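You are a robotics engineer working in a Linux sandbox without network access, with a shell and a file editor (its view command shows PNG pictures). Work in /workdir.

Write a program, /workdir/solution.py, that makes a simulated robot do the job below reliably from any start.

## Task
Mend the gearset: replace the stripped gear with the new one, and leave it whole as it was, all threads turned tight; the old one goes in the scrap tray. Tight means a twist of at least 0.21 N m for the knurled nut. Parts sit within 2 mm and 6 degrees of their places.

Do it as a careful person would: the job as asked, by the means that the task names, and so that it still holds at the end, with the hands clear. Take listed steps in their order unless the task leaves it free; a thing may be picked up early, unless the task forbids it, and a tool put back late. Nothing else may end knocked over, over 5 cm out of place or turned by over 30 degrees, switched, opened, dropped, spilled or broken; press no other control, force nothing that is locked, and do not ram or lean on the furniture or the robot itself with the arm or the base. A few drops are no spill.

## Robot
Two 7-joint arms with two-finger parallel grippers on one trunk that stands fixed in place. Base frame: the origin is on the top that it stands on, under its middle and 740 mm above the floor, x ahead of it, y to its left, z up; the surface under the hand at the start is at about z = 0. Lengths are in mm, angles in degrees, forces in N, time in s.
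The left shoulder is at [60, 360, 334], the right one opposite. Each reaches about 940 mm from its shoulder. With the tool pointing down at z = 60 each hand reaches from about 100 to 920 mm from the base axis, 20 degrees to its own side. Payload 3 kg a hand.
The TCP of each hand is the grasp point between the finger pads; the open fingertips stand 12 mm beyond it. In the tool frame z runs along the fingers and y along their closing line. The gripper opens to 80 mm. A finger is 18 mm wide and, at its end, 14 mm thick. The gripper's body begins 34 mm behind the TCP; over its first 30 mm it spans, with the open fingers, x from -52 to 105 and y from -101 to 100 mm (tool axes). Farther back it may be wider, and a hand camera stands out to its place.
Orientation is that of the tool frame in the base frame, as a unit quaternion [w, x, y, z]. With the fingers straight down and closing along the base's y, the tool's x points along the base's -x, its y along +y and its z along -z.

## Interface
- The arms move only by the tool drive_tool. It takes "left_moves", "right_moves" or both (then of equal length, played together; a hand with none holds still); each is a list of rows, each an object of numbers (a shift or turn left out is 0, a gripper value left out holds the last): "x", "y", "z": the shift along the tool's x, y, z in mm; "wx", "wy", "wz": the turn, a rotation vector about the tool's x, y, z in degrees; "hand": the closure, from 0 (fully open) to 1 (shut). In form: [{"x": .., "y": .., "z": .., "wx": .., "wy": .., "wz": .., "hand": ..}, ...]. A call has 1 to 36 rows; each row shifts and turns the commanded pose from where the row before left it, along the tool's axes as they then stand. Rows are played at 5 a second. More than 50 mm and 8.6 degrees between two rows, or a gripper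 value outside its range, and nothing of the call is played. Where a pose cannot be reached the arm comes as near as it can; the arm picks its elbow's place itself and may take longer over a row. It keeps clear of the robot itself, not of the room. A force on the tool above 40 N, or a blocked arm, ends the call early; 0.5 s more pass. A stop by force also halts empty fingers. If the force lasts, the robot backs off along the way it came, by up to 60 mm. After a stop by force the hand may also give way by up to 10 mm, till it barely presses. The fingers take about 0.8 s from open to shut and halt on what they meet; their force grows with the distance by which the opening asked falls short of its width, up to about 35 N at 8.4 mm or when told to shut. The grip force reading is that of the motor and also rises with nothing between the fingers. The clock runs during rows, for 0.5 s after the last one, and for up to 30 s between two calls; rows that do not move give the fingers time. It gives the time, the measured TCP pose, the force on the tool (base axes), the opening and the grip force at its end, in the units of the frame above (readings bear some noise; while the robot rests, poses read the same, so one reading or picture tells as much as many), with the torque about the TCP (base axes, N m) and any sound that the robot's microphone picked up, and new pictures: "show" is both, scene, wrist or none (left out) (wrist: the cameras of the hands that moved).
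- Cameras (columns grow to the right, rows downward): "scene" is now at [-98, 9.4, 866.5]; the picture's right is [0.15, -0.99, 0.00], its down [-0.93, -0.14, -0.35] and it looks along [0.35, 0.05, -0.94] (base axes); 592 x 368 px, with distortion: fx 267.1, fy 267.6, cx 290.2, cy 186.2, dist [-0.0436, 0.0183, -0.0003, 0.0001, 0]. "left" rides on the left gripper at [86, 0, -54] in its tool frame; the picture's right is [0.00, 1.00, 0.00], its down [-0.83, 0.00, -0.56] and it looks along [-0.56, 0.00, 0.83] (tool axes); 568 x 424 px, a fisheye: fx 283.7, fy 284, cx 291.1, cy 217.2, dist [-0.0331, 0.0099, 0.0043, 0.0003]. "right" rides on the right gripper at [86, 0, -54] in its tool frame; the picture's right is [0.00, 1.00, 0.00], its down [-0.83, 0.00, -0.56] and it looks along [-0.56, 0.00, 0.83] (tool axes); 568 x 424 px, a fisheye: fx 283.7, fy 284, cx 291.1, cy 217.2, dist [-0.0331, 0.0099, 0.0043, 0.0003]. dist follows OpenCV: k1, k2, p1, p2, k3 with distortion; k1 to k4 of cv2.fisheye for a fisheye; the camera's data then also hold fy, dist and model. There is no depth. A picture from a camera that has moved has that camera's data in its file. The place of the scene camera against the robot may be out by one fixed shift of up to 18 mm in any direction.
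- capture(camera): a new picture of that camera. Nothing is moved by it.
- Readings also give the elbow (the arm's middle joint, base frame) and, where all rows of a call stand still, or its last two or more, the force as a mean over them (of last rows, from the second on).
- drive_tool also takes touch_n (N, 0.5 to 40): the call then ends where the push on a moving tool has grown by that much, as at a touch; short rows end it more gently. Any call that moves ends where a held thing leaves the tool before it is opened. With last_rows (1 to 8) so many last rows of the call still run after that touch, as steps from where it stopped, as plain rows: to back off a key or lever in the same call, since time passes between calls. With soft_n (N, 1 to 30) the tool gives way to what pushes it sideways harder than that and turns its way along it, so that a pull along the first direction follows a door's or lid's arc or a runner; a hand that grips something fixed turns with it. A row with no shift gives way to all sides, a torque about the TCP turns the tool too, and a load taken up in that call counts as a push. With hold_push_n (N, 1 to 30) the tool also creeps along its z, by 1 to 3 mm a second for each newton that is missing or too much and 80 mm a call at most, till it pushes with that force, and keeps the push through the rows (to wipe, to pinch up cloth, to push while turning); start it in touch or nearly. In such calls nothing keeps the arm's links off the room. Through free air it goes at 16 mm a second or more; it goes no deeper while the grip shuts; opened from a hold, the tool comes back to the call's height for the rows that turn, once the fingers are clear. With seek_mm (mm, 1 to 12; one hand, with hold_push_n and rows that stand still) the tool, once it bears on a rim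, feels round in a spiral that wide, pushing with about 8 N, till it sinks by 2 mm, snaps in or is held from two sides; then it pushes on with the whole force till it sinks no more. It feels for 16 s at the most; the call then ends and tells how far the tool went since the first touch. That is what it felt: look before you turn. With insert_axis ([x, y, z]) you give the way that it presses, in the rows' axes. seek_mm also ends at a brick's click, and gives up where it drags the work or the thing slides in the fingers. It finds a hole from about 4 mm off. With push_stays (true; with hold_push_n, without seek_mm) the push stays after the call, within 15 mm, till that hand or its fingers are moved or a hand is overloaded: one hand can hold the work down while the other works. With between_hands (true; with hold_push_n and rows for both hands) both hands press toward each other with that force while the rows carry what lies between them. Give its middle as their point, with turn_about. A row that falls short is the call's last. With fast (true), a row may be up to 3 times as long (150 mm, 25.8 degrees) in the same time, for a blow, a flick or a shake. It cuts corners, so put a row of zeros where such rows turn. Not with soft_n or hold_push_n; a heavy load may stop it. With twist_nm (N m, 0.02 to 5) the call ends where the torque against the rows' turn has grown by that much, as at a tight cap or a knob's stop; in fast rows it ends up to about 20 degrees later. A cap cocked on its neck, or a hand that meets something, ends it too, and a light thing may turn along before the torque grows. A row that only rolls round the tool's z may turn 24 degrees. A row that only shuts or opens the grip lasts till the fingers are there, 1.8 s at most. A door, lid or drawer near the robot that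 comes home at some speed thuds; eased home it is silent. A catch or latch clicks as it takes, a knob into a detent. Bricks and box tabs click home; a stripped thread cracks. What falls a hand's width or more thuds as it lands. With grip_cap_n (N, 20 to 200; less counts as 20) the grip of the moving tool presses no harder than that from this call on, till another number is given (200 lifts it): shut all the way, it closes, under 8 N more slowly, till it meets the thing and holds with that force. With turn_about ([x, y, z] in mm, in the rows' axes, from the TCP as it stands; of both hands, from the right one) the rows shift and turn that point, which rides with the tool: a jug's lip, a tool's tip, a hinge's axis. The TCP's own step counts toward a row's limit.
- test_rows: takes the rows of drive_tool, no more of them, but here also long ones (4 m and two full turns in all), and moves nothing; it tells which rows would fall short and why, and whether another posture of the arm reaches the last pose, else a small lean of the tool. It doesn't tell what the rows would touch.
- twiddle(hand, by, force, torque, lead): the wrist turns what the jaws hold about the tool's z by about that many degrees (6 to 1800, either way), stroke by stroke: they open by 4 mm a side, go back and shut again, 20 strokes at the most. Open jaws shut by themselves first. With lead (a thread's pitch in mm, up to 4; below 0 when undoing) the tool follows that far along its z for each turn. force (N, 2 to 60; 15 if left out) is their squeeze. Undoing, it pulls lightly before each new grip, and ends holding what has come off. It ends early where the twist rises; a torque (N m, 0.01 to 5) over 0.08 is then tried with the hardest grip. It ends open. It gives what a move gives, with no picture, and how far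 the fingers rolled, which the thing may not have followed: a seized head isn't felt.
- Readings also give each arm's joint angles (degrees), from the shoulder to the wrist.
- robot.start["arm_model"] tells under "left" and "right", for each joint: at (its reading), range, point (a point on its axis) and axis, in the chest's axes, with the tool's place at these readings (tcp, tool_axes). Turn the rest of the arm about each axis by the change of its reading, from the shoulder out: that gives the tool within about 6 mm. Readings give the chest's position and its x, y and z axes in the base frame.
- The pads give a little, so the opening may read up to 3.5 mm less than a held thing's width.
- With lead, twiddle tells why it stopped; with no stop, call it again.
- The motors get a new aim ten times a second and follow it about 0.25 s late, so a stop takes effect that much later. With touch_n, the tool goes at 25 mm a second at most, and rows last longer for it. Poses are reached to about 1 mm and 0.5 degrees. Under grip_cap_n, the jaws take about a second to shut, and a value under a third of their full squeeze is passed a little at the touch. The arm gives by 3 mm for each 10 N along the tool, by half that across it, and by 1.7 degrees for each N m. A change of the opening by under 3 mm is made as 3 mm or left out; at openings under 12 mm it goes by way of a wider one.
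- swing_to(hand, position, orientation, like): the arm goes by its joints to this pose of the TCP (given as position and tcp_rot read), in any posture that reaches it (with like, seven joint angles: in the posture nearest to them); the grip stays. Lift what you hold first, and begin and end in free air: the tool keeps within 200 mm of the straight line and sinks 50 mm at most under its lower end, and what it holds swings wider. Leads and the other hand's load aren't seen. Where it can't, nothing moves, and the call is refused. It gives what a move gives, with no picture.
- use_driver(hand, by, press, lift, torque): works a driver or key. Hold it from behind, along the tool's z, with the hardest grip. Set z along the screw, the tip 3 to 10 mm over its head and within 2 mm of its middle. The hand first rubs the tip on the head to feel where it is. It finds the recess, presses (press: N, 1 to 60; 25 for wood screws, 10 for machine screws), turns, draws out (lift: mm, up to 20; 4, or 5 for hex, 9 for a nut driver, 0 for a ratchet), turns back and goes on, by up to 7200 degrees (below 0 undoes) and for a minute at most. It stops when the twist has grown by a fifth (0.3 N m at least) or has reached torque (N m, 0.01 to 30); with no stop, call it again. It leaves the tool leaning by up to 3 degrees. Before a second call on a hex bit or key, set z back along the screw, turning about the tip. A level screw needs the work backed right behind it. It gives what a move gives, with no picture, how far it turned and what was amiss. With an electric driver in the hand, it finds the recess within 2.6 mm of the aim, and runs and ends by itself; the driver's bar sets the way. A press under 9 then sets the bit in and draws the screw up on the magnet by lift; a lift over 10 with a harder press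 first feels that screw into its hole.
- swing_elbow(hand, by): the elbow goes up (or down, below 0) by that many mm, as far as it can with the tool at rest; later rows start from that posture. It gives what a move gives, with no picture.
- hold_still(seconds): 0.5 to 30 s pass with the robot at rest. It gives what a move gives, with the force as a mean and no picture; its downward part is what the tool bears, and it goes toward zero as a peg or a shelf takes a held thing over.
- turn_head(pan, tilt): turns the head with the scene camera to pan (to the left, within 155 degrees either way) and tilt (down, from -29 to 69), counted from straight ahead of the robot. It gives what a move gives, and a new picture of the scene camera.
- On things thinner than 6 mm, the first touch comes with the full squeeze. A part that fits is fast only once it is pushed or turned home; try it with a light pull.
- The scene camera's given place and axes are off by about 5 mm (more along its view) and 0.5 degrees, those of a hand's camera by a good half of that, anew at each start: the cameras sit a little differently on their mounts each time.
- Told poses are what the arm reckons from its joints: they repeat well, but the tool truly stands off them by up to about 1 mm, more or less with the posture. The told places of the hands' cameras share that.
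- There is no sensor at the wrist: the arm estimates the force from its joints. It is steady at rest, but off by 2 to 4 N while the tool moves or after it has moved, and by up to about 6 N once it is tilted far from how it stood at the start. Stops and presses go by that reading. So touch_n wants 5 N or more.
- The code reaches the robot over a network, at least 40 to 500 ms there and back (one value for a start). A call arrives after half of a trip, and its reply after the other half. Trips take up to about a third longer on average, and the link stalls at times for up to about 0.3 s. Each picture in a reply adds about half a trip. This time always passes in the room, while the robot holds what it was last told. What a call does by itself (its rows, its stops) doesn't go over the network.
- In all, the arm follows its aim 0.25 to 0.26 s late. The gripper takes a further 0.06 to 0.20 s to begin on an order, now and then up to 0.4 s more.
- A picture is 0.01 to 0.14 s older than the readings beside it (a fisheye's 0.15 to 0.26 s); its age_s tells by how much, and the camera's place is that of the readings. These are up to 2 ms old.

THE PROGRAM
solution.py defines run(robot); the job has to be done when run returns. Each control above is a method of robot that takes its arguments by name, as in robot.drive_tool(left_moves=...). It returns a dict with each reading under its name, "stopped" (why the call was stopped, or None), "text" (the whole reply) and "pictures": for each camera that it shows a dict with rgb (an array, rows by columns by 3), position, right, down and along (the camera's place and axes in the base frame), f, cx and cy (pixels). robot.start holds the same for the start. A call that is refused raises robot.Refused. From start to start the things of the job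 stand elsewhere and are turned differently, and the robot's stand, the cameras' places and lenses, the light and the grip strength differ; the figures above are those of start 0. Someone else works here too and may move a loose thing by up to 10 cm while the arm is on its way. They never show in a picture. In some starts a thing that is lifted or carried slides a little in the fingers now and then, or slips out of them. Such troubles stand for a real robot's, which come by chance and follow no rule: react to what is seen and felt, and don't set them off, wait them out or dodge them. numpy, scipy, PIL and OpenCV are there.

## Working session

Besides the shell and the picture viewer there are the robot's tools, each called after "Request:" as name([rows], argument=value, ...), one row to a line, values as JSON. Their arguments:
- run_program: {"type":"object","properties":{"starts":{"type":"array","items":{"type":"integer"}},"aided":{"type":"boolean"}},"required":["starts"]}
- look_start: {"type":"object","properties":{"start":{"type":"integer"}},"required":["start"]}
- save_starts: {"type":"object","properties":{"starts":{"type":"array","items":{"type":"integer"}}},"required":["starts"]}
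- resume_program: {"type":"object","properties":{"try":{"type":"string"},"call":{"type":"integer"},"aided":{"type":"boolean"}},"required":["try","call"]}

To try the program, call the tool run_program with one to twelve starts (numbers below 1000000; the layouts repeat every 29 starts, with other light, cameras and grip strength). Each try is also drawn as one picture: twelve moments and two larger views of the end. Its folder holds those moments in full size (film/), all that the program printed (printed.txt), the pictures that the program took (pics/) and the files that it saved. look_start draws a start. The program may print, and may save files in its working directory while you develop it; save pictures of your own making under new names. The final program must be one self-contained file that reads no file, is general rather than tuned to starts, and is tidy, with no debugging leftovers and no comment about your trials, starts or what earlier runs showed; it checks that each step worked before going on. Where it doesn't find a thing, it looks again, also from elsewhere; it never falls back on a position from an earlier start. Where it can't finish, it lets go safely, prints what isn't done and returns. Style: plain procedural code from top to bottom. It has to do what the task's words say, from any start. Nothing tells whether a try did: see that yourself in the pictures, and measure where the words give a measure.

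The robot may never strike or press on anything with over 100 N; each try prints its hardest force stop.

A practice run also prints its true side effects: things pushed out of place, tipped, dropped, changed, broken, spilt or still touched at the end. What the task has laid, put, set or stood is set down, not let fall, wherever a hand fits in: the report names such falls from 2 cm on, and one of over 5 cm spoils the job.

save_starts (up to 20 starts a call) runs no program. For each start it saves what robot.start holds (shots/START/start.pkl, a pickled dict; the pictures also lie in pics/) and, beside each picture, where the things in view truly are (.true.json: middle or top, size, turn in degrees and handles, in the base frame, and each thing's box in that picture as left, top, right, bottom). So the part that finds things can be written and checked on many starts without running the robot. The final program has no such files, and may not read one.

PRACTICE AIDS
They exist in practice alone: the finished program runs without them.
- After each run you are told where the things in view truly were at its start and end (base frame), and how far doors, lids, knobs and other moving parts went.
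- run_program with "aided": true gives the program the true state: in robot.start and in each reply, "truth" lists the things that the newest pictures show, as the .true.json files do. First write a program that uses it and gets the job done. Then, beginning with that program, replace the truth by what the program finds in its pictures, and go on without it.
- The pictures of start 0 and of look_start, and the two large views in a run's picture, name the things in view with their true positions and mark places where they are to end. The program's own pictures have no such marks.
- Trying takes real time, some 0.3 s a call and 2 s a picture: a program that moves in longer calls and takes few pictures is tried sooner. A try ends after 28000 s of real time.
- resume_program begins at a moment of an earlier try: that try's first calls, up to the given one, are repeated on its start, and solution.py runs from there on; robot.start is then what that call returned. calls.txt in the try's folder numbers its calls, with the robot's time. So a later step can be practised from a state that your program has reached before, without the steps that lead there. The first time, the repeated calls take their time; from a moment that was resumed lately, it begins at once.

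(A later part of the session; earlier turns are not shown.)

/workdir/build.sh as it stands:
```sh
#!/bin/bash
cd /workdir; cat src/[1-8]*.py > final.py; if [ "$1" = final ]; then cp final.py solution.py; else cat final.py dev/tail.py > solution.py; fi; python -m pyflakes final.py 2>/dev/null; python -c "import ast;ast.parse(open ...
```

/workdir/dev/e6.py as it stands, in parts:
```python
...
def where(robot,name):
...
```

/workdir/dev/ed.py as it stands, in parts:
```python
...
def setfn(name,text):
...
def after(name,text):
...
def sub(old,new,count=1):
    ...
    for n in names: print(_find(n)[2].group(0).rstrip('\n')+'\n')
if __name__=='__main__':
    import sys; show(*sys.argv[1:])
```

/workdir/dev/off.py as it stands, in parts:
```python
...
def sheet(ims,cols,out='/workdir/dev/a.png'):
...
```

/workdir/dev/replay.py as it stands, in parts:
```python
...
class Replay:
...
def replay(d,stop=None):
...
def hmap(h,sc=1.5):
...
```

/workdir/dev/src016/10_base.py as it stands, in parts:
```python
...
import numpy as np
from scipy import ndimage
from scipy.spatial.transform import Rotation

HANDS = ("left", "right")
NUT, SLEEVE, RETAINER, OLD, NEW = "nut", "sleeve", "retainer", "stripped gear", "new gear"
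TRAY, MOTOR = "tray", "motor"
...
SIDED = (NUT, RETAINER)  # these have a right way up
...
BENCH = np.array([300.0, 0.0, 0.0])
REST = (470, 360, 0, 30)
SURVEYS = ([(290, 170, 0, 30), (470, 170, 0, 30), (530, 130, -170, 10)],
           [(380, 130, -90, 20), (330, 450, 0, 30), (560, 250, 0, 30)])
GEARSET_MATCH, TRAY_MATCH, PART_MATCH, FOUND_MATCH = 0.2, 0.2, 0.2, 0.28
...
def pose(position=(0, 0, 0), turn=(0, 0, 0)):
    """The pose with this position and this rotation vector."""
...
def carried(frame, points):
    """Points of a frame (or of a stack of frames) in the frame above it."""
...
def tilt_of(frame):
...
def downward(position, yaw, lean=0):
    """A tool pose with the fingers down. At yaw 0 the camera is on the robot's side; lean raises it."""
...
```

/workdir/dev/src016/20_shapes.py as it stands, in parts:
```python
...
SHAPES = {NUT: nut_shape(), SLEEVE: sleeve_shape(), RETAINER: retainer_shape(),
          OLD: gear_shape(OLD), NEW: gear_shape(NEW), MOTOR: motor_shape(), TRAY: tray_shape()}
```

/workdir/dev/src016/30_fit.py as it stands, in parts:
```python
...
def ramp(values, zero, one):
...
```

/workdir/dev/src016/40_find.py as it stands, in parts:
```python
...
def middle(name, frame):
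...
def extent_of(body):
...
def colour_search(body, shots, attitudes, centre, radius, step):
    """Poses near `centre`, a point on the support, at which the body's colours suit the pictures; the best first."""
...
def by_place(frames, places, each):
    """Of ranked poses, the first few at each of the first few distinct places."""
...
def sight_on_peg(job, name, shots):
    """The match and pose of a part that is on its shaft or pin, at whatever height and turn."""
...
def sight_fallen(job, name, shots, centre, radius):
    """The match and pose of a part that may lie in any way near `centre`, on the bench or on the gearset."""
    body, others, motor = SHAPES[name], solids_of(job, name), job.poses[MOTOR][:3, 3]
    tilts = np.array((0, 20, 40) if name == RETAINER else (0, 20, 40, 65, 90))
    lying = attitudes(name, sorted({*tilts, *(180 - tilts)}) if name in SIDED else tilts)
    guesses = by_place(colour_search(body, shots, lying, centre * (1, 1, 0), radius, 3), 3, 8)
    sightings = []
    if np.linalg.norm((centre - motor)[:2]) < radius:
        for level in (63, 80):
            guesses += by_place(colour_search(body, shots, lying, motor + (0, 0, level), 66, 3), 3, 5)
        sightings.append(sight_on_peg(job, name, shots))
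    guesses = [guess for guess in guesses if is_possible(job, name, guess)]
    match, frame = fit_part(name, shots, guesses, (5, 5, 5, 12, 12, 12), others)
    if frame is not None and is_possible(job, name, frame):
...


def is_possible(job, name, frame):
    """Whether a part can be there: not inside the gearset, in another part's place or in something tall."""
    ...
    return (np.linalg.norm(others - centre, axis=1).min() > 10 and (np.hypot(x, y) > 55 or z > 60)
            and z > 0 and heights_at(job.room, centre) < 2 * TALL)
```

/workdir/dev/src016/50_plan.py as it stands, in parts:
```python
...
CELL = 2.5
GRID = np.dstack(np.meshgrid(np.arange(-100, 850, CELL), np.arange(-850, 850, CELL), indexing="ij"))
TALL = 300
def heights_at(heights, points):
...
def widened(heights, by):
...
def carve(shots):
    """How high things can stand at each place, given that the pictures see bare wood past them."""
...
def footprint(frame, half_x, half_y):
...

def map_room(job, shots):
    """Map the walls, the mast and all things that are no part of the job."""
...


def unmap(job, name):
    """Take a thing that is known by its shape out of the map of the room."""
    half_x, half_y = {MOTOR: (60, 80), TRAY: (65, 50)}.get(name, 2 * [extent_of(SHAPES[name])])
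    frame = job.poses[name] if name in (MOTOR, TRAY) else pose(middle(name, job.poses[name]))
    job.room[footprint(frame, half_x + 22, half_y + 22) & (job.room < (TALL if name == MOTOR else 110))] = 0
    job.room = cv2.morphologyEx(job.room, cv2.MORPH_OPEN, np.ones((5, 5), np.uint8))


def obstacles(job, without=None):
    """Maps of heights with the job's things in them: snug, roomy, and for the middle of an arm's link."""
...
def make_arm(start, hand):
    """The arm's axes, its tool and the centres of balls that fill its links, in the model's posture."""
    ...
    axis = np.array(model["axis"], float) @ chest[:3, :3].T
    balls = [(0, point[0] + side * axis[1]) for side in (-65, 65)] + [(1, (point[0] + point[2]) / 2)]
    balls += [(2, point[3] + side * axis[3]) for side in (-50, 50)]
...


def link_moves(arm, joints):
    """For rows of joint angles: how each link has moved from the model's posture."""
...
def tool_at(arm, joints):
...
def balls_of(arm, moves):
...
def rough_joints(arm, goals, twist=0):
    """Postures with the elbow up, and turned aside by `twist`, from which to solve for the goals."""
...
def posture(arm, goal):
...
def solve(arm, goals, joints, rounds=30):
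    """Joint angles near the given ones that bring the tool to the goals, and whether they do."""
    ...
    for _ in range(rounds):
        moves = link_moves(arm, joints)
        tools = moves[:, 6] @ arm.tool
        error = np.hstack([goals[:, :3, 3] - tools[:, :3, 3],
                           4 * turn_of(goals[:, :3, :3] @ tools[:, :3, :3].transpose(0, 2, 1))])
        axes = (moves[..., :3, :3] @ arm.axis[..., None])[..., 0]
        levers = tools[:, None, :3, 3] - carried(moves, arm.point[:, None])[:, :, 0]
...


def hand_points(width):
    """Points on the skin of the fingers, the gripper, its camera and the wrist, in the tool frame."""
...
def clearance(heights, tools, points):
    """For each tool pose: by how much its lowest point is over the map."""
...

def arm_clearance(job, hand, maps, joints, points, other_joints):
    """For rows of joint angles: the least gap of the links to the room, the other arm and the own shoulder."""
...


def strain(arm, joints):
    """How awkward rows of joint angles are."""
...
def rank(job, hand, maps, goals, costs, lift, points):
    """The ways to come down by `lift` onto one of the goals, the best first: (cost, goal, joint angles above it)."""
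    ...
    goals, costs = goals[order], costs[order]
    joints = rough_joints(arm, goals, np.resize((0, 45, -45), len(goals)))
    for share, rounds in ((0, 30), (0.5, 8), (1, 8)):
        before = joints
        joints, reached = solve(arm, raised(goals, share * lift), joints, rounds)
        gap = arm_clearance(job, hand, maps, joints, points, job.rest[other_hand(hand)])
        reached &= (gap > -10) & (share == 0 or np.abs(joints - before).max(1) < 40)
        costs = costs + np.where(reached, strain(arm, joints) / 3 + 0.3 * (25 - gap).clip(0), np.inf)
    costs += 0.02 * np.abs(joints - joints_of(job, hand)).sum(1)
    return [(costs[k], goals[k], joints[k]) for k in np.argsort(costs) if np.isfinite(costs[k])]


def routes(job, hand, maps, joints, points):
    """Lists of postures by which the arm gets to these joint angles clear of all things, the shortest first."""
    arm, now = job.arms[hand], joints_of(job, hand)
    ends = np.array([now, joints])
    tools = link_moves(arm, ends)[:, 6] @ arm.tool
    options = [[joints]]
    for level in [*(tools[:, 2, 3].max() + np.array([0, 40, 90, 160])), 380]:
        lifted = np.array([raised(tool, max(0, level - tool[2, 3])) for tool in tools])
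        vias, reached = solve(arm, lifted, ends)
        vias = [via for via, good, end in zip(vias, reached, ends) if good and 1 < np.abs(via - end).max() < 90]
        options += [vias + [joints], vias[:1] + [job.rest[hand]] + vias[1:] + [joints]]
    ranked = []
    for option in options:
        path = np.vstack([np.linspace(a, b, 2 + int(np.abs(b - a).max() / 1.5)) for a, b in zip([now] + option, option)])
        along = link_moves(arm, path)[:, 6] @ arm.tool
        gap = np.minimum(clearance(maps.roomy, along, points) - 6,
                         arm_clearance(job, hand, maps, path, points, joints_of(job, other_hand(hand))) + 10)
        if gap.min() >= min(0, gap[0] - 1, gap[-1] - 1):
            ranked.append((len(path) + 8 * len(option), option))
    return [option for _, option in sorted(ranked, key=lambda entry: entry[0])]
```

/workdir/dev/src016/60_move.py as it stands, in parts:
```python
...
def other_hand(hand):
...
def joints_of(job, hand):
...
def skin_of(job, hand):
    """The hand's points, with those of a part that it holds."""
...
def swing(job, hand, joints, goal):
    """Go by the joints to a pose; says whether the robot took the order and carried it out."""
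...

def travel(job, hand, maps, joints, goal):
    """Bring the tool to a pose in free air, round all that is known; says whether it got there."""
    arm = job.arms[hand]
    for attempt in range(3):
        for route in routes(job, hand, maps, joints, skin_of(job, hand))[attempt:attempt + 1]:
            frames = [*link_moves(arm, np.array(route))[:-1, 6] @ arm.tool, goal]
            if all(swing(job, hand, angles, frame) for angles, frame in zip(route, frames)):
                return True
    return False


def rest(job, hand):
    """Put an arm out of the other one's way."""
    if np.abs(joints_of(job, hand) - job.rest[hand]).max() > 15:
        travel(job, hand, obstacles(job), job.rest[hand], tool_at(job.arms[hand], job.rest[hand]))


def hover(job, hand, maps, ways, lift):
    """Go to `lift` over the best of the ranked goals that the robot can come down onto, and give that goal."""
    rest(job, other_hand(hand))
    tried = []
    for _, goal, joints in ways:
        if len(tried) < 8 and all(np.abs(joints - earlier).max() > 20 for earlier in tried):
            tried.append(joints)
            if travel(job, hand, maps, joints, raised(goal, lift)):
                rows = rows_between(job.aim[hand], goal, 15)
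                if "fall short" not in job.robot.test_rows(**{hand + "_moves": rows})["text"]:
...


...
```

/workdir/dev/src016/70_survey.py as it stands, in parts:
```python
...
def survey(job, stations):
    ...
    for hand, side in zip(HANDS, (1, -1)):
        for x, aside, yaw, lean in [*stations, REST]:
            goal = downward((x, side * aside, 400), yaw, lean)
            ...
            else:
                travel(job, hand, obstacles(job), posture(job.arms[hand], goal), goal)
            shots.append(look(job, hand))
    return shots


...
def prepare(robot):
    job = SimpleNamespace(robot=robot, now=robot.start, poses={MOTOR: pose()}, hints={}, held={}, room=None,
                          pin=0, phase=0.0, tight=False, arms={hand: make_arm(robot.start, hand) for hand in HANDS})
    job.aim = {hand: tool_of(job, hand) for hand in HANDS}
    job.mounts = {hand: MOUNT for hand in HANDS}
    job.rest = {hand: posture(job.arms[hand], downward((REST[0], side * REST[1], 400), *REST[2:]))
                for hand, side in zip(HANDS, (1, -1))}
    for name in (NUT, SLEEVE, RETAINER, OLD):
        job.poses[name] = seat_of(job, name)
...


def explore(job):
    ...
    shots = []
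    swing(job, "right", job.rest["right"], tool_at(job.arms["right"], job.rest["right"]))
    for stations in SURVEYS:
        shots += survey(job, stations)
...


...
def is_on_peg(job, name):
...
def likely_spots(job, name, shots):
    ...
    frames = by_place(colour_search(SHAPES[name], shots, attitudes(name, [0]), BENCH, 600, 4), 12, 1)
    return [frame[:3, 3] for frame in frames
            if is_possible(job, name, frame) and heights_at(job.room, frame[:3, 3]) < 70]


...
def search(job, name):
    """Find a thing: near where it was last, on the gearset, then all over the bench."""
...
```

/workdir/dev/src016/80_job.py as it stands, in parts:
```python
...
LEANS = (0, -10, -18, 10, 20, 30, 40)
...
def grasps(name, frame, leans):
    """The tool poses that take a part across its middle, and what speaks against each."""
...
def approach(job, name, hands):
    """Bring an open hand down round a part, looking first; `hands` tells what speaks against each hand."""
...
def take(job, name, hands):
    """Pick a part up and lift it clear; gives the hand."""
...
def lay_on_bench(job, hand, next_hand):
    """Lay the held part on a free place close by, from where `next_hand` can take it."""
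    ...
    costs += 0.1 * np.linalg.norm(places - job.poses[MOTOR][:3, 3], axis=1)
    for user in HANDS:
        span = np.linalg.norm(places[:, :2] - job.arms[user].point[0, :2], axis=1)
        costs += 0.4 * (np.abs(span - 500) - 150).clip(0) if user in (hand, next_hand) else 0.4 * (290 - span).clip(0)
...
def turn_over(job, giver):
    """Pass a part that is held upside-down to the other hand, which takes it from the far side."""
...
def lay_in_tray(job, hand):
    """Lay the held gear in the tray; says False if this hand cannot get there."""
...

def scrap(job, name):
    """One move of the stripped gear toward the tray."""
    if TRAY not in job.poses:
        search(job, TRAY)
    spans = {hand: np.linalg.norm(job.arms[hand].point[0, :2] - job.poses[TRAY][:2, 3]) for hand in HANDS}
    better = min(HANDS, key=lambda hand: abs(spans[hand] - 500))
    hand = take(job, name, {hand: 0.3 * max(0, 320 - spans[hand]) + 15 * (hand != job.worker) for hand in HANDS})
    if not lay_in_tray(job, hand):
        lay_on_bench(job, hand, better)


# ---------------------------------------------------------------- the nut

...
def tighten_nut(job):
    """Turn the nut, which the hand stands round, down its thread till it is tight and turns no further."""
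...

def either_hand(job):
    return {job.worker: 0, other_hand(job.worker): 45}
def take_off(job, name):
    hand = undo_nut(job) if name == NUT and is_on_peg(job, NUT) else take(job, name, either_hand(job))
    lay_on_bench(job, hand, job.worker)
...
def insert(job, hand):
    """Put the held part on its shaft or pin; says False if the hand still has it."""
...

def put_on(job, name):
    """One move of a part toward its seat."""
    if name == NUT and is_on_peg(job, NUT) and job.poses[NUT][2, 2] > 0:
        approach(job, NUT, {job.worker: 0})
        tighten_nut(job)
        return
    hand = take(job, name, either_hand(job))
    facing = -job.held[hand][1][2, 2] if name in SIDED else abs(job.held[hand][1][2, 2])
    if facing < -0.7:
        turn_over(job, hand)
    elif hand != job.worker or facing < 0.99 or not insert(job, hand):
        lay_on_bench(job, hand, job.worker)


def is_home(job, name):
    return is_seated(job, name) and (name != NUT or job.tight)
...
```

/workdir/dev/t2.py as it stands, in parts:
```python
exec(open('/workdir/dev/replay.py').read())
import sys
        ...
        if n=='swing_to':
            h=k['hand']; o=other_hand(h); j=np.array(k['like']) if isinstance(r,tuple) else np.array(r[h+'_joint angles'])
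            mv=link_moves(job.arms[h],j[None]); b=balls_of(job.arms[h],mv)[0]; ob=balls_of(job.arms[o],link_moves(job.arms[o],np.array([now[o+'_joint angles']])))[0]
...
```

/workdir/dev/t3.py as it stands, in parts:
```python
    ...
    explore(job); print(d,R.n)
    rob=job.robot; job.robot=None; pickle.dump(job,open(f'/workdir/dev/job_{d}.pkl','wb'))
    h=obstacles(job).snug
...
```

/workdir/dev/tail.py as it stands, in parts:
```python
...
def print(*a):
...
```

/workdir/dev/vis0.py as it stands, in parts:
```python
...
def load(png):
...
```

```bash
cd /workdir && python - <<'E'
exec(open('dev/ed.py').read().split("if __name__")[0])
sub('REST = (470, 360, 0, 30)\n','REST = np.array([85.0, 0, -85, 114, 0, 100, 0])  # joint angles; the shoulder turns its narrow side to the middle\n')
sub('''SURVEYS = ([(290, 170, 0, 30), (470, 170, 0, 30), (530, 130, -170, 10)],
           [(380, 130, -90, 20), (330, 450, 0, 30), (560, 250, 0, 30)])''','''SURVEYS = ([(290, 170, 0, 30), (470, 170, 0, 30), (530, 130, -170, 10), (470, 360, 0, 30)],
           [(380, 130, -90, 20), (330, 450, 0, 30), (560, 250, 0, 30), (470, 360, 0, 30)])''')
sub("for x, aside, yaw, lean in [*stations, REST]:","for x, aside, yaw, lean in stations:")
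sub('''    job.rest = {hand: posture(job.arms[hand], downward((REST[0], side * REST[1], 400), *REST[2:]))
                for hand, side in zip(HANDS, (1, -1))}
''','')
sub('''    swing(job, "right", job.rest["right"], tool_at(job.arms["right"], job.rest["right"]))
''','''    swing(job, "right", REST, tool_at(job.arms["right"], REST))
''')
sub('''            else:
                travel(job, hand, obstacles(job), posture(job.arms[hand], goal), goal)
''','''            else:
                rest(job, other_hand(hand))
                travel(job, hand, obstacles(job), posture(job.arms[hand], goal), goal)
''')
setfn("rest",'''
def rest(job, hand):
    """Put an arm out of the other one's way."""
    if np.abs(joints_of(job, hand) - REST).max() > 15:
        travel(job, hand, obstacles(job), REST, tool_at(job.arms[hand], REST))
''')
sub("balls = [(0, point[0] + side * axis[1]) for side in (-65, 65)] + [(1, (point[0] + point[2]) / 2)]",
    "balls = [(0, point[0] + side * axis[1]) for side in (-65, 0, 65)] + [(1, (point[0] + point[2]) / 2)]")
setfn("arm_clearance",'''
def link_gap(arm, maps, moves):
    """For rows of postures: by how much the links, from the elbow on, are clear of the room."""
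    balls = balls_of(arm, moves)[:, 4:]
    return (balls[..., 2] - heights_at(maps.links, balls)).min(1)


def self_gap(job, hand, moves, points, other_joints):
    """For rows of postures: by how much forearm and hand are well clear of the other arm and the own shoulder."""
    arm, other = job.arms[hand], job.arms[other_hand(hand)]
    other_moves = link_moves(other, other_joints[None])
    balls, skin = balls_of(arm, moves), carried(moves[:, 6] @ arm.tool, points[::7])
    other_palm = carried(other_moves[0, 6] @ other.tool, np.array([(0, 60, -50), (0, -60, -50), (60, 0, -50)]))
    fixed = np.vstack([balls_of(other, other_moves)[0], other_palm])
    fixed = np.concatenate([np.broadcast_to(fixed, (len(moves),) + fixed.shape), balls[:, :4]], 1)
    return np.minimum(np.linalg.norm(balls[:, 6:, None] - fixed[:, None], axis=3).min((1, 2)) - 145,
                      np.linalg.norm(skin[:, :, None] - fixed[:, None], axis=3).min((1, 2)) - 80)
''')
sub('''        gap = arm_clearance(job, hand, maps, joints, points, job.rest[other_hand(hand)])
        reached &= (gap > -10) & (share == 0 or np.abs(joints - before).max(1) < 40)
        costs = costs + np.where(reached, strain(arm, joints) / 3 + 0.3 * (25 - gap).clip(0), np.inf)
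''','''        moves = link_moves(arm, joints)
        gap = np.minimum(link_gap(arm, maps, moves), self_gap(job, hand, moves, points, REST) + 10)
        reached &= (gap > -10) & (share == 0 or np.abs(joints - before).max(1) < 40)
        costs = costs + np.where(reached, strain(arm, joints) / 3 + 0.02 * (25 - gap).clip(0) ** 2, np.inf)
''')
setfn("routes",'''
def routes(job, hand, maps, joints, points):
    """Lists of postures by which the arm gets to these joint angles clear of all things, the best first."""
    arm, now = job.arms[hand], joints_of(job, hand)
    ends = np.array([now, joints])
    tools = link_moves(arm, ends)[:, 6] @ arm.tool
    options = [[joints]]
    for level in [*(tools[:, 2, 3].max() + np.array([0, 40, 90, 160])), 380]:
        for ahead in (0, 70):
            shifts = [(ahead * (tool[0, 3] < 200), 0, max(0, level - tool[2, 3])) for tool in tools]
            vias, reached = solve(arm, np.array([pose(shift) for shift in shifts]) @ tools, ends)
            vias = [via for via, good, end in zip(vias, reached, ends) if good and 1 < np.abs(via - end).max() < 90]
            options += [vias + [joints], vias[:1] + [REST] + vias[1:] + [joints]]
    ranked = {}
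    for option in options:
        legs = zip([now] + option, option)
        moves = link_moves(arm, np.vstack([np.linspace(a, b, 2 + int(np.abs(b - a).max() / 1.5)) for a, b in legs]))
        along = moves[:, 6] @ arm.tool
        gaps = np.array([clearance(maps.snug, along, points) - 4, link_gap(arm, maps, moves) + 10,
                         self_gap(job, hand, moves, points, joints_of(job, other_hand(hand))) + 25])
        if (gaps.min(1) >= np.minimum(gaps[:, [0, -1]].min(1) - 1, 0)).all():
            risk = ramp(clearance(maps.roomy, along, points), 12, 0) + ramp(gaps[1:], 30, 0).sum(0)
            ranked[round(len(moves) + 8 * len(option) + 15 * risk.sum())] = option
    return [ranked[cost] for cost in sorted(ranked)]
''')
setfn("map_room",'''
def level_ridges(heights):
    """Let a long thing stand as high at its ends as in its middle: at the ends one sees under its overhang."""
    labels, count = ndimage.label(widened(-widened(-np.minimum(heights, 1), 75), 75))
    for label in range(1, count + 1):
        centre, size, angle = cv2.minAreaRect(GRID[labels == label].astype(np.float32))
        if max(size) < 600:
            frame = pose((*centre, 0), (0, 0, angle + 90 * (size[1] > size[0])))
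            cells = footprint(frame, max(size) / 2 + CELL, min(size) / 2 + CELL)
            along, across = ((GRID[cells] - centre) @ frame[:2, :2] // 4).astype(int).T
            inner = np.abs(along) < along.max() / 2
            bands = across - across.min() + 1
            profile = ndimage.median(heights[cells][inner], bands[inner], np.arange(bands.max() + 1))
            heights[cells] = np.fmax(heights[cells], np.array(profile)[bands])


def map_room(job, shots):
    """Map the walls, the mast and all things that are no part of the job."""
    heights = carve(shots)
    bare = heights == 0
    heights = widened(cv2.morphologyEx(heights, cv2.MORPH_OPEN, np.ones((3, 3), np.uint8)), 5)
    heights[GRID[:, 0, 0] > GRID[bare.sum(1) > 20, 0, 0].max()] = 2000
    heights[:, GRID[0, :, 1] < GRID[0, bare.sum(0) > 20, 1].min()] = 2000
    heights[footprint(pose((-60, 0, 0)), 95, 25)] = 2000
    job.room = heights
    for name in job.poses:
        unmap(job, name)
    level_ridges(job.room)
''')
setfn("unmap",'''
def unmap(job, name):
    """Take a thing that is known by its shape out of the map of the room."""
    half_x, half_y = {MOTOR: (60, 80), TRAY: (65, 50)}.get(name, 2 * [extent_of(SHAPES[name])])
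    frame = job.poses[name] if name in (MOTOR, TRAY) else pose(middle(name, job.poses[name]))
    job.room[footprint(frame, half_x + 22, half_y + 22) & (job.room < (TALL if name == MOTOR else 110))] = 0
    job.room[footprint(frame, 0.9 * half_x, 0.9 * half_y) & (job.room <= TALL)] = 0
    job.room = cv2.morphologyEx(job.room, cv2.MORPH_OPEN, np.ones((5, 5), np.uint8))
''')
sub("and z > 0 and heights_at(job.room, centre) < 2 * TALL)","and z > 0 and heights_at(job.room, centre) < 70)")
sub('''    return [frame[:3, 3] for frame in frames
            if is_possible(job, name, frame) and heights_at(job.room, frame[:3, 3]) < 70]''','''    return [frame[:3, 3] for frame in frames if is_possible(job, name, frame)]''')
sub('''    guesses = by_place(colour_search(body, shots, lying, centre * (1, 1, 0), radius, 3), 3, 8)
    sightings = []
    if np.linalg.norm((centre - motor)[:2]) < radius:
        for level in (63, 80):
            guesses += by_place(colour_search(body, shots, lying, motor + (0, 0, level), 66, 3), 3, 5)
        sightings.append(sight_on_peg(job, name, shots))
    guesses = [guess for guess in guesses if is_possible(job, name, guess)]
''','''    areas, guesses, sightings = [(centre * (1, 1, 0), radius, 8)], [], []
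    if np.linalg.norm((centre - motor)[:2]) < radius:
        areas += [(motor + (0, 0, level), 66, 5) for level in (63, 80)]
        sightings.append(sight_on_peg(job, name, shots))
    for floor, reach, count in areas:
        frames = colour_search(body, shots, lying, floor, reach, 3)[:400]
        guesses += by_place([frame for frame in frames if is_possible(job, name, frame)], 3, count)
''')
# choice of hand
sub("pin=0, phase=0.0, tight=False,","pin=0, phase=0.0, tight=False, failed=[],")
setfn("either_hand",'''
def either_hand(job, name, better):
    """What speaks against each hand for a part: that it is not the better one, or has failed with it."""
    return {hand: 45 * (hand != better) + 150 * job.failed.count((name, hand)) for hand in HANDS}
''')
sub("else take(job, name, either_hand(job))","else take(job, name, either_hand(job, name, job.worker))")
setfn("scrap",'''
def scrap(job, name):
    """One move of the stripped gear toward the tray."""
    if TRAY not in job.poses:
        search(job, TRAY)
    spans = {hand: np.linalg.norm(job.arms[hand].point[0, :2] - job.poses[TRAY][:2, 3]) for hand in HANDS}
    better = job.worker if spans[job.worker] > 270 else other_hand(job.worker)
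    hand = take(job, name, either_hand(job, name, better))
    if not lay_in_tray(job, hand):
        job.failed.append((name, hand))
        lay_on_bench(job, hand, other_hand(hand))
''')
setfn("put_on",'''
def put_on(job, name):
    """One move of a part toward its seat."""
    if name == NUT and is_on_peg(job, NUT) and job.poses[NUT][2, 2] > 0:
        approach(job, NUT, {job.worker: 0})
        tighten_nut(job)
        return
    hand = take(job, name, either_hand(job, name, job.worker))
    facing = -job.held[hand][1][2, 2] if name in SIDED else abs(job.held[hand][1][2, 2])
    if facing < -0.7:
        turn_over(job, hand)
    elif facing < 0.99 or name == NUT and hand != job.worker or not insert(job, hand):
        job.failed += [(name, hand)] * (hand != job.worker)
        lay_on_bench(job, hand, job.worker)
''')
sub('''    for user in HANDS:
        span =''','''    costs += 0.4 * (190 - np.linalg.norm(places, axis=1)).clip(0)
    if NEW in job.poses:
        costs += 0.4 * (120 - np.linalg.norm(places - job.poses[NEW][:3, 3], axis=1)).clip(0)
    for user in HANDS:
        span =''')
sub("if len(tried) < 8 and all(","if len(tried) < 12 and all(")
E
grep -n "job.rest\|arm_clearance" src/*.py; ./build.sh
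cat > dev/t5.py <<'E'
exec(open('/workdir/dev/replay.py').read())
import sys
ims=[]
for d in sys.argv[1:]:
    job=pickle.load(open(f'/workdir/dev/job_{d}.pkl','rb')); job.arms={h:make_arm(Replay(d).start,h) for h in HANDS}
    for n in job.poses: unmap(job,n)
    t=time.time(); level_ridges(job.room); t=time.time()-t
    for h in HANDS: job.now=dict(job.now,**{h+'_joint angles':REST})
    maps=obstacles(job,NEW); goals,costs=grasps(NEW,job.poses[NEW],LEANS)
    for h in HANDS:
        ways=rank(job,h,maps,goals,costs,60,hand_points(70))
        print(d,h,len(ways),[(round(c),round(180-tilt_of(g)),j.round().astype(int).tolist(),round(self_gap(job,h,link_moves(job.arms[h],j[None]),hand_points(70),REST)[0]),len(routes(job,h,obstacles(job),j,hand_points(70)))) for c,g,j in ways[:1]])
    im=hmap(maps.snug[:330,60:620],1.1).copy(); cv2.putText(im,d,(5,15),0,.5,(255,255,255)); ims.append(im)
print(t, tool_at(job.arms['left'],REST)[:3,3])
sheet(ims,2)
E
python dev/t5.py 016_start13 016_start10 016_start6 016_start9 016_start1 016_start12
```

```text
1729 final.py
016_start13 left 10 [(90, 40, [83, 28, 3, 122, 21, 67, 18], 39, 0)]
016_start13 right 10 [(137, 30, [97, -3, -2, 171, 112, 23, 23], -12, 0)]
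016_start10 left 38 [(49, 0, [59, 38, 0, 103, 0, 39, 97], 32, 1)]
016_start10 right 69 [(51, 0, [25, 6, 0, 161, 0, 13, -12], 10, 7)]
016_start6 left 112 [(24, 0, [78, 35, 0, 109, 0, 36, -35], -12, 0)]
016_start6 right 15 [(126, 40, [90, -2, -53, 170, -2, 51, 2], -8, 15)]
016_start9 left 349 [(4, 0, [67, 37, 0, 106, 0, 37, 0], 85, 7)]
016_start9 right 235 [(85, 30, [26, 5, 0, 157, 3, 47, 2], 17, 11)]
016_start1 left 93 [(5, 0, [82, 29, 0, 121, 0, 30, -61], 14, 2)]
016_start1 right 15 [(124, 40, [110, -1, -53, 169, 3, 51, 3], -8, 19)]
016_start12 left 9 [(31, 0, [58, 33, 33, 121, -32, 34, 1], 12, 0)]
016_start12 right 0 []
0.3050994873046875 [483.86 360.06 348.48]
```

View /workdir/dev/a.png

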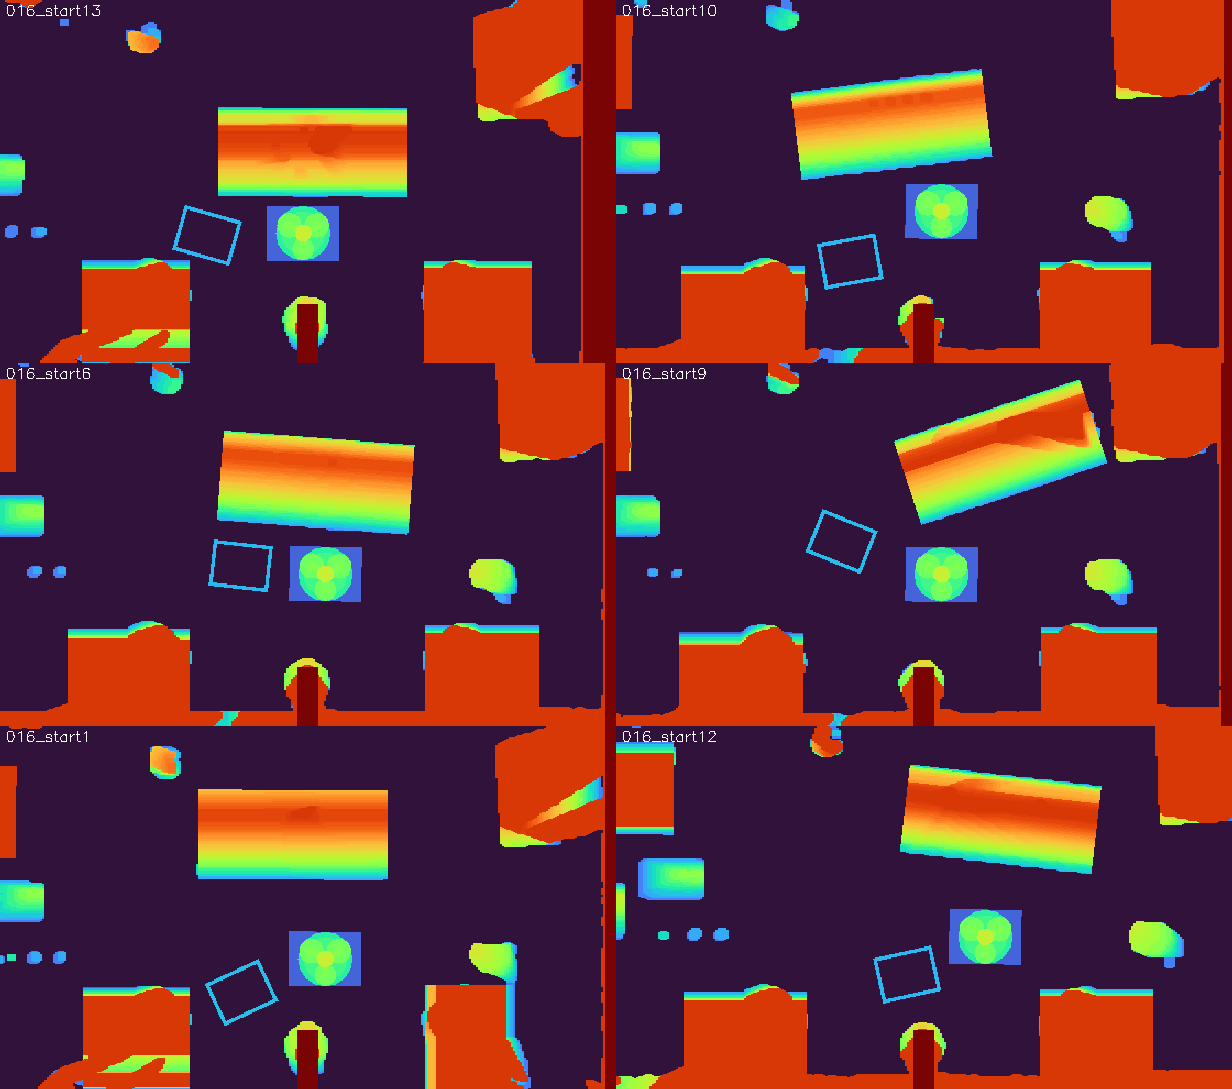

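```bash
cd /workdir && python - <<'E'
exec(open('dev/ed.py').read().split("if __name__")[0])
sub("        if max(size) < 600:","        if max(size) < 600 and centre[0] > 200:")
sub('REST = np.array([85.0, 0, -85, 114, 0, 100, 0])  # joint angles; the shoulder turns its narrow side to the middle\n','REST = np.array([0.0, 0, 0, 108, 0, 100, 0])  # the joint angles of an idle arm\n')
after("posture",'''
def idle(arm, point):
    """The posture of an arm while the other one works at this point: the shoulder turns its narrow side to it."""
    x, y, _ = point - arm.point[0]
    turn = arm.axis[0, 2] * np.degrees(np.arctan2(y, x))
    return REST + (turn, 0, -turn, 0, 0, 0, 0)
''')
setfn("rest",'''
def rest(job, hand, point=BENCH):
    """Put an arm out of the way of the other one, which is to work at this point."""
    joints = idle(job.arms[hand], point)
    if np.abs(joints_of(job, hand) - joints).max() > 15:
        travel(job, hand, obstacles(job), joints, tool_at(job.arms[hand], joints))
''')
sub('''    rest(job, other_hand(hand))
    tried = []
''','''    tried = []
''')
sub('''            tried.append(joints)
''','''            tried.append(joints)
            rest(job, other_hand(hand), goal[:3, 3])
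''')
sub("self_gap(job, hand, moves, points, REST) + 10)","self_gap(job, hand, moves, points, other_joints) + 10)")
sub('''    joints = rough_joints(arm, goals, np.resize((0, 45, -45), len(goals)))
''','''    joints = rough_joints(arm, goals, np.resize((0, 45, -45), len(goals)))
    other_joints = idle(job.arms[other_hand(hand)], goals[0, :3, 3])
''')
E
cat > dev/t6.py <<'E'
exec(open('/workdir/dev/replay.py').read())
import sys,inspect as I
src=open('/workdir/src/50_plan.py').read(); src=src[src.index('def routes'):].replace("        if (gaps.min(1)","        print('   ',len(option),gaps.min(1).round(),(gaps.argmin(1)/len(moves)).round(2),gaps[:,-1].round())\n        if (gaps.min(1)").replace('def routes','def routes2')
exec(src)
for d in sys.argv[1:]:
    job=pickle.load(open(f'/workdir/dev/job_{d}.pkl','rb')); job.arms={h:make_arm(Replay(d).start,h) for h in HANDS}
    for n in job.poses: unmap(job,n)
    level_ridges(job.room)
    for h in HANDS: job.now=dict(job.now,**{h+'_joint angles':idle(job.arms[h],job.poses[NEW][:3,3])})
    maps=obstacles(job,NEW); goals,costs=grasps(NEW,job.poses[NEW],LEANS)
    for h in ['left']:
        ways=rank(job,h,maps,goals,costs,60,hand_points(70))
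        print(d,h,len(ways),[(round(c),round(180-tilt_of(g)),j.round().astype(int).tolist(),round(self_gap(job,h,link_moves(job.arms[h],j[None]),hand_points(70),joints_of(job,other_hand(h)))[0]),len(routes(job,h,obstacles(job),j,hand_points(70)))) for c,g,j in ways[:4]])
        if ways and not routes(job,h,obstacles(job),ways[0][2],hand_points(70)): routes2(job,h,obstacles(job),ways[0][2],hand_points(70))
E
python dev/t6.py 016_start13 016_start6 016_start12 016_start1 | awk '!s[$0]++'
```

```text
016_start13 left 10 [(90, 40, [83, 28, 3, 122, 21, 67, 18], 29, 8), (91, 40, [79, 25, 4, 126, 29, 62, 24], 54, 10), (93, 40, [43, 37, 43, 122, -3, 64, 37], 29, 8), (94, 40, [38, 35, 45, 127, 5, 56, 42], 54, 14)]
016_start6 left 143 [(4, 0, [78, 35, 0, 109, 0, 36, -20], 27, 0), (4, 0, [78, 35, 0, 109, 0, 36, -35], 27, 0), (5, 0, [78, 35, 0, 109, 0, 36, -50], 27, 0), (5, 0, [78, 35, 0, 109, 0, 36, -65], 27, 0)]
    1 [-75.  69.  52.] [0.64 0.62 0.98] [ 57. 174.  52.]
    2 [ 57. 174. -37.] [0.99 0.99 0.66] [ 57. 174.  52.]
    3 [-108.   28.  -37.] [0.87 0.87 0.33] [ 57. 174.  52.]
    2 [ 57. 174. -13.] [0.99 0.99 0.65] [ 57. 174.  52.]
    3 [-108.   28.  -13.] [0.86 0.87 0.33] [ 57. 174.  52.]
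    3 [-68. 174. -48.] [0.86 0.99 0.67] [ 57. 174.  52.]
    4 [-68. 174. -48.] [0.92 0.99 0.8 ] [ 57. 174.  52.]
    3 [ 57. 174. -24.] [0.99 0.99 0.68] [ 57. 174.  52.]
    4 [ 57. 174. -24.] [0.99 0.99 0.8 ] [ 57. 174.  52.]
    3 [-108.  174.  -56.] [0.91 0.99 0.7 ] [ 57. 174.  52.]
    4 [-108.  174.  -56.] [0.94 0.99 0.81] [ 57. 174.  52.]
    3 [ 57. 174. -40.] [0.99 0.99 0.71] [ 57. 174.  52.]
    4 [ 57. 174. -40.] [0.99 0.99 0.8 ] [ 57. 174.  52.]
    3 [-138.  174.  -60.] [0.94 0.99 0.72] [ 57. 174.  52.]
    4 [-138.  174.  -60.] [0.96 0.99 0.81] [ 57. 174.  52.]
    3 [ 19. 174. -68.] [0.91 0.99 0.73] [ 57. 174.  52.]
    4 [ 19. 174. -68.] [0.94 0.99 0.81] [ 57. 174.  52.]
    2 [ 57. 174. -34.] [0.99 0.99 0.66] [ 57. 174.  52.]
    3 [-108.   28.  -34.] [0.87 0.87 0.33] [ 57. 174.  52.]
    2 [ 57. 174. -11.] [0.99 0.99 0.65] [ 57. 174.  52.]
    3 [-108.   28.  -11.] [0.86 0.87 0.33] [ 57. 174.  52.]
016_start12 left 17 [(31, 0, [58, 33, 33, 121, -32, 34, 1], 12, 0), (32, 0, [58, 33, 33, 121, -32, 34, -14], 12, 0), (32, 0, [58, 33, 33, 121, -32, 34, 16], 12, 0), (32, 0, [58, 33, 33, 121, -32, 34, 31], 12, 0)]
    1 [-50.  81.  23.] [0.78 0.41 0.88] [ 57. 174.  37.]
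    2 [ -156. -1454.    -6.] [0.98 0.86 0.71] [ 57. 174.  37.]
    3 [  -58. -1431.    -6.] [0.87 0.54 0.49] [ 57. 174.  37.]
    2 [-157.  -44.   -8.] [0.98 0.98 0.77] [ 57. 174.  37.]
    3 [-58.  40.  -8.] [0.87 0.85 0.53] [ 57. 174.  37.]
    3 [ -158. -1434.   -17.] [0.98 0.83 0.71] [ 57. 174.  37.]
    4 [ -158. -1434.   -13.] [0.98 0.83 0.75] [ 57. 174.  37.]
    3 [-159.  -46.  -19.] [0.98 0.98 0.81] [ 57. 174.  37.]
    4 [-159.  -46.  -19.] [0.98 0.98 0.81] [ 57. 174.  37.]
    3 [ -160. -1410.   -11.] [0.98 0.83 0.69] [ 57. 174.  37.]
    4 [ -160. -1410.    -8.] [0.98 0.83 0.73] [ 57. 174.  37.]
    3 [-161.  -48.  -35.] [0.98 0.96 0.81] [ 57. 174.  37.]
    4 [-161.  -48.  -35.] [0.98 0.96 0.81] [ 57. 174.  37.]
    3 [ -163. -1366.   -29.] [0.98 0.79 0.81] [ 57. 174.  37.]
    4 [ -163. -1366.   -29.] [0.98 0.8  0.82] [ 57. 174.  37.]
    3 [-164.  -61.  -60.] [0.98 0.99 0.81] [ 57. 174.  37.]
    4 [-164.  -61.  -60.] [0.98 0.99 0.81] [ 57. 174.  37.]
    2 [ -157. -1456.    -3.] [0.98 0.86 0.71] [ 57. 174.  37.]
    3 [  -58. -1434.    -3.] [0.87 0.53 0.48] [ 57. 174.  37.]
    2 [-157.  -44.   -6.] [0.98 0.98 0.77] [ 57. 174.  37.]
    3 [-58.  40.  -6.] [0.87 0.85 0.53] [ 57. 174.  37.]
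016_start1 left 114 [(4, 0, [82, 29, 0, 121, 0, 30, -1], 29, 2), (4, 0, [82, 29, 0, 121, 0, 30, -16], 29, 2), (4, 0, [82, 29, 0, 121, 0, 30, -31], 29, 2), (5, 0, [82, 29, 0, 121, 0, 30, -46], 29, 2)]
```

```bash
cd /workdir && python - <<'E'
exec(open('dev/ed.py').read().split("if __name__")[0])
sub("from scipy import ndimage\n","from scipy import ndimage\nfrom scipy.sparse.csgraph import dijkstra\n")
sub("REST = np.array([0.0, 0, 0, 108, 0, 100, 0])","REST = np.array([0.0, -20, 0, 112, 0, 100, 0])")
setfn("routes",'''
def gaps_of(job, hand, maps, joints, points):
    """For rows of joint angles: the gaps of hand, links and robot itself, which must not fall below 0, and a risk."""
    arm = job.arms[hand]
    moves = link_moves(arm, joints)
    tools = moves[:, 6] @ arm.tool
    gaps = np.array([clearance(maps.snug, tools, points) - 4, link_gap(arm, maps, moves) + 10,
                     self_gap(job, hand, moves, points, joints_of(job, other_hand(hand))) + 25])
    return gaps, ramp(clearance(maps.roomy, tools, points), 12, 0) + (ramp(gaps[1:], 40, 0) ** 2).sum(0)


def roadmap(job, hand, maps, joints, points):
    """A net of postures: the present one, the wanted one, and free ones beside and above these two."""
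    arm, ends = job.arms[hand], np.array([joints_of(job, hand), joints])
    shifts = np.array([pose((x, y, z)) for x, y in ((0, 0), (80, 0), (0, 80), (0, -80), (130, 130), (130, -130))
                       for z in (0, 50, 110, 200, 300)][1:])
    starts = ends.repeat(len(shifts), 0)
    goals = np.tile(shifts, (2, 1, 1)) @ link_moves(arm, starts)[:, 6] @ arm.tool
    vias, reached = solve(arm, goals, starts)
    vias = np.vstack([vias[reached & (goals[:, 2, 3] < 480) & (np.abs(vias - starts).max(1) < 90)], REST])
    gaps, risk = gaps_of(job, hand, maps, vias, points)
    nodes = np.vstack([ends, vias[(gaps.min(0) > 0) & (risk < 0.5)]])
    costs = 15 + np.linalg.norm((nodes - nodes[:, None]) * (1, 1, 0.7, 1, 0.4, 0.4, 0.2), axis=2)
    return SimpleNamespace(nodes=nodes, costs=costs, checked=set())


def route(job, hand, maps, net, points, start):
    """The nodes of the net by which the arm gets from `start` to the wanted posture, clear of all things."""
    while True:
        total, onward = dijkstra(net.costs.T, indices=1, return_predecessors=True)
        if np.isinf(total[start]):
            return []
        path = [start]
        while path[-1] != 1:
            path.append(onward[path[-1]])
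        fresh = set(zip(path, path[1:])) - net.checked
        if not fresh:
            return path[1:]
        net.checked |= fresh
        for leg in fresh:
            one, other = net.nodes[list(leg)]
            steps = np.linspace(one, other, 2 + int(np.abs(other - one).max() / 1.5))
            gaps, risk = gaps_of(job, hand, maps, steps, points)
            free = (gaps.min(1) >= np.minimum(gaps[:, [0, -1]].min(1) - 1, 0)).all()
            net.costs[leg] += 8 * risk.sum() if free else np.inf
''')
setfn("travel",'''
def travel(job, hand, maps, joints, goal):
    """Bring the tool to a pose in free air, round all that is known; says whether it got there."""
    points, here = skin_of(job, hand), 0
    net = roadmap(job, hand, maps, joints, points)
    for _ in range(3):
        for node in route(job, hand, maps, net, points, here):
            if not swing(job, hand, net.nodes[node], goal if node == 1 else tool_at(job.arms[hand], net.nodes[node])):
                net.costs[here, node] = np.inf
                break
            here = node
        if here == 1:
            return True
    return False
''')
E
./build.sh; cat > dev/t6.py <<'E'
exec(open('/workdir/dev/replay.py').read())
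import sys
for d in sys.argv[1:]:
    job=pickle.load(open(f'/workdir/dev/job_{d}.pkl','rb')); job.arms={h:make_arm(Replay(d).start,h) for h in HANDS}
    for n in job.poses: unmap(job,n)
    level_ridges(job.room)
    for h in HANDS: job.now=dict(job.now,**{h+'_joint angles':idle(job.arms[h],job.poses[NEW][:3,3])})
    maps=obstacles(job,NEW); goals,costs=grasps(NEW,job.poses[NEW],LEANS)
    for h in HANDS:
        ways=rank(job,h,maps,goals,costs,60,hand_points(70))
        for c,g,j in ways[:1]:
            t=time.time(); m=obstacles(job); net=roadmap(job,h,m,j,hand_points(70)); p=route(job,h,m,net,hand_points(70),0)
            print(d,h,len(ways),round(c),round(180-tilt_of(g)),j.round().astype(int).tolist(),len(net.nodes),len(net.checked),round(time.time()-t,1),[tool_at(job.arms[h],net.nodes[k])[:3,3].round().tolist() for k in p])
for h in HANDS: print([tool_at(job.arms[h],idle(job.arms[h],np.array(p)))[:3,3].round() for p in ((300,0,0),(45,-207,0),(45,207,0),(500,-300,0))])
E
python dev/t6.py 016_start13 016_start6 016_start12 016_start1 016_start10
```

```text
1764 final.py
016_start13 left 10 91 40 [83, 28, 3, 122, 21, 67, 18] 25 17 0.3 [[36.0, -88.0, 186.0], [36.0, -88.0, 76.0]]
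016_start13 right 10 137 30 [97, -3, -2, 171, 112, 23, 23] 15 27 0.4 []
016_start6 left 143 4 0 [78, 35, 0, 109, 0, 36, -20] 28 9 0.3 [[192.0, -256.0, 184.0], [192.0, -256.0, 74.0]]
016_start6 right 15 126 40 [38, -1, 0, 170, 0, 51, 0] 32 23 0.3 [[471.0, -298.0, 476.0], [192.0, -256.0, 76.0]]
016_start12 left 17 32 0 [58, 33, 33, 121, -32, 34, 1] 23 38 0.5 [[120.0, -208.0, 124.0], [40.0, -208.0, 74.0]]
016_start1 left 114 4 0 [82, 29, 0, 121, 0, 30, -1] 30 5 0.2 [[144.0, -212.0, 124.0], [144.0, -212.0, 74.0]]
016_start1 right 15 124 40 [110, -1, -53, 169, 3, 51, 3] 28 1 0.2 [[144.0, -212.0, 76.0]]
016_start10 left 38 48 0 [59, 38, 0, 103, 0, 39, 97] 20 23 0.3 [[396.0, -200.0, 276.0], [396.0, -200.0, 76.0]]
016_start10 right 69 49 0 [25, 6, 0, 161, 0, 13, -12] 21 25 0.3 [[526.0, -330.0, 276.0], [396.0, -200.0, 76.0]]
[array([481., 379., 441.]), array([495., 368., 355.]), array([495., 366., 344.]), array([481., 379., 441.])]
[array([ 481., -380.,  441.]), array([ 495., -367.,  344.]), array([ 495., -369.,  355.]), array([ 460., -365.,  506.])]
```

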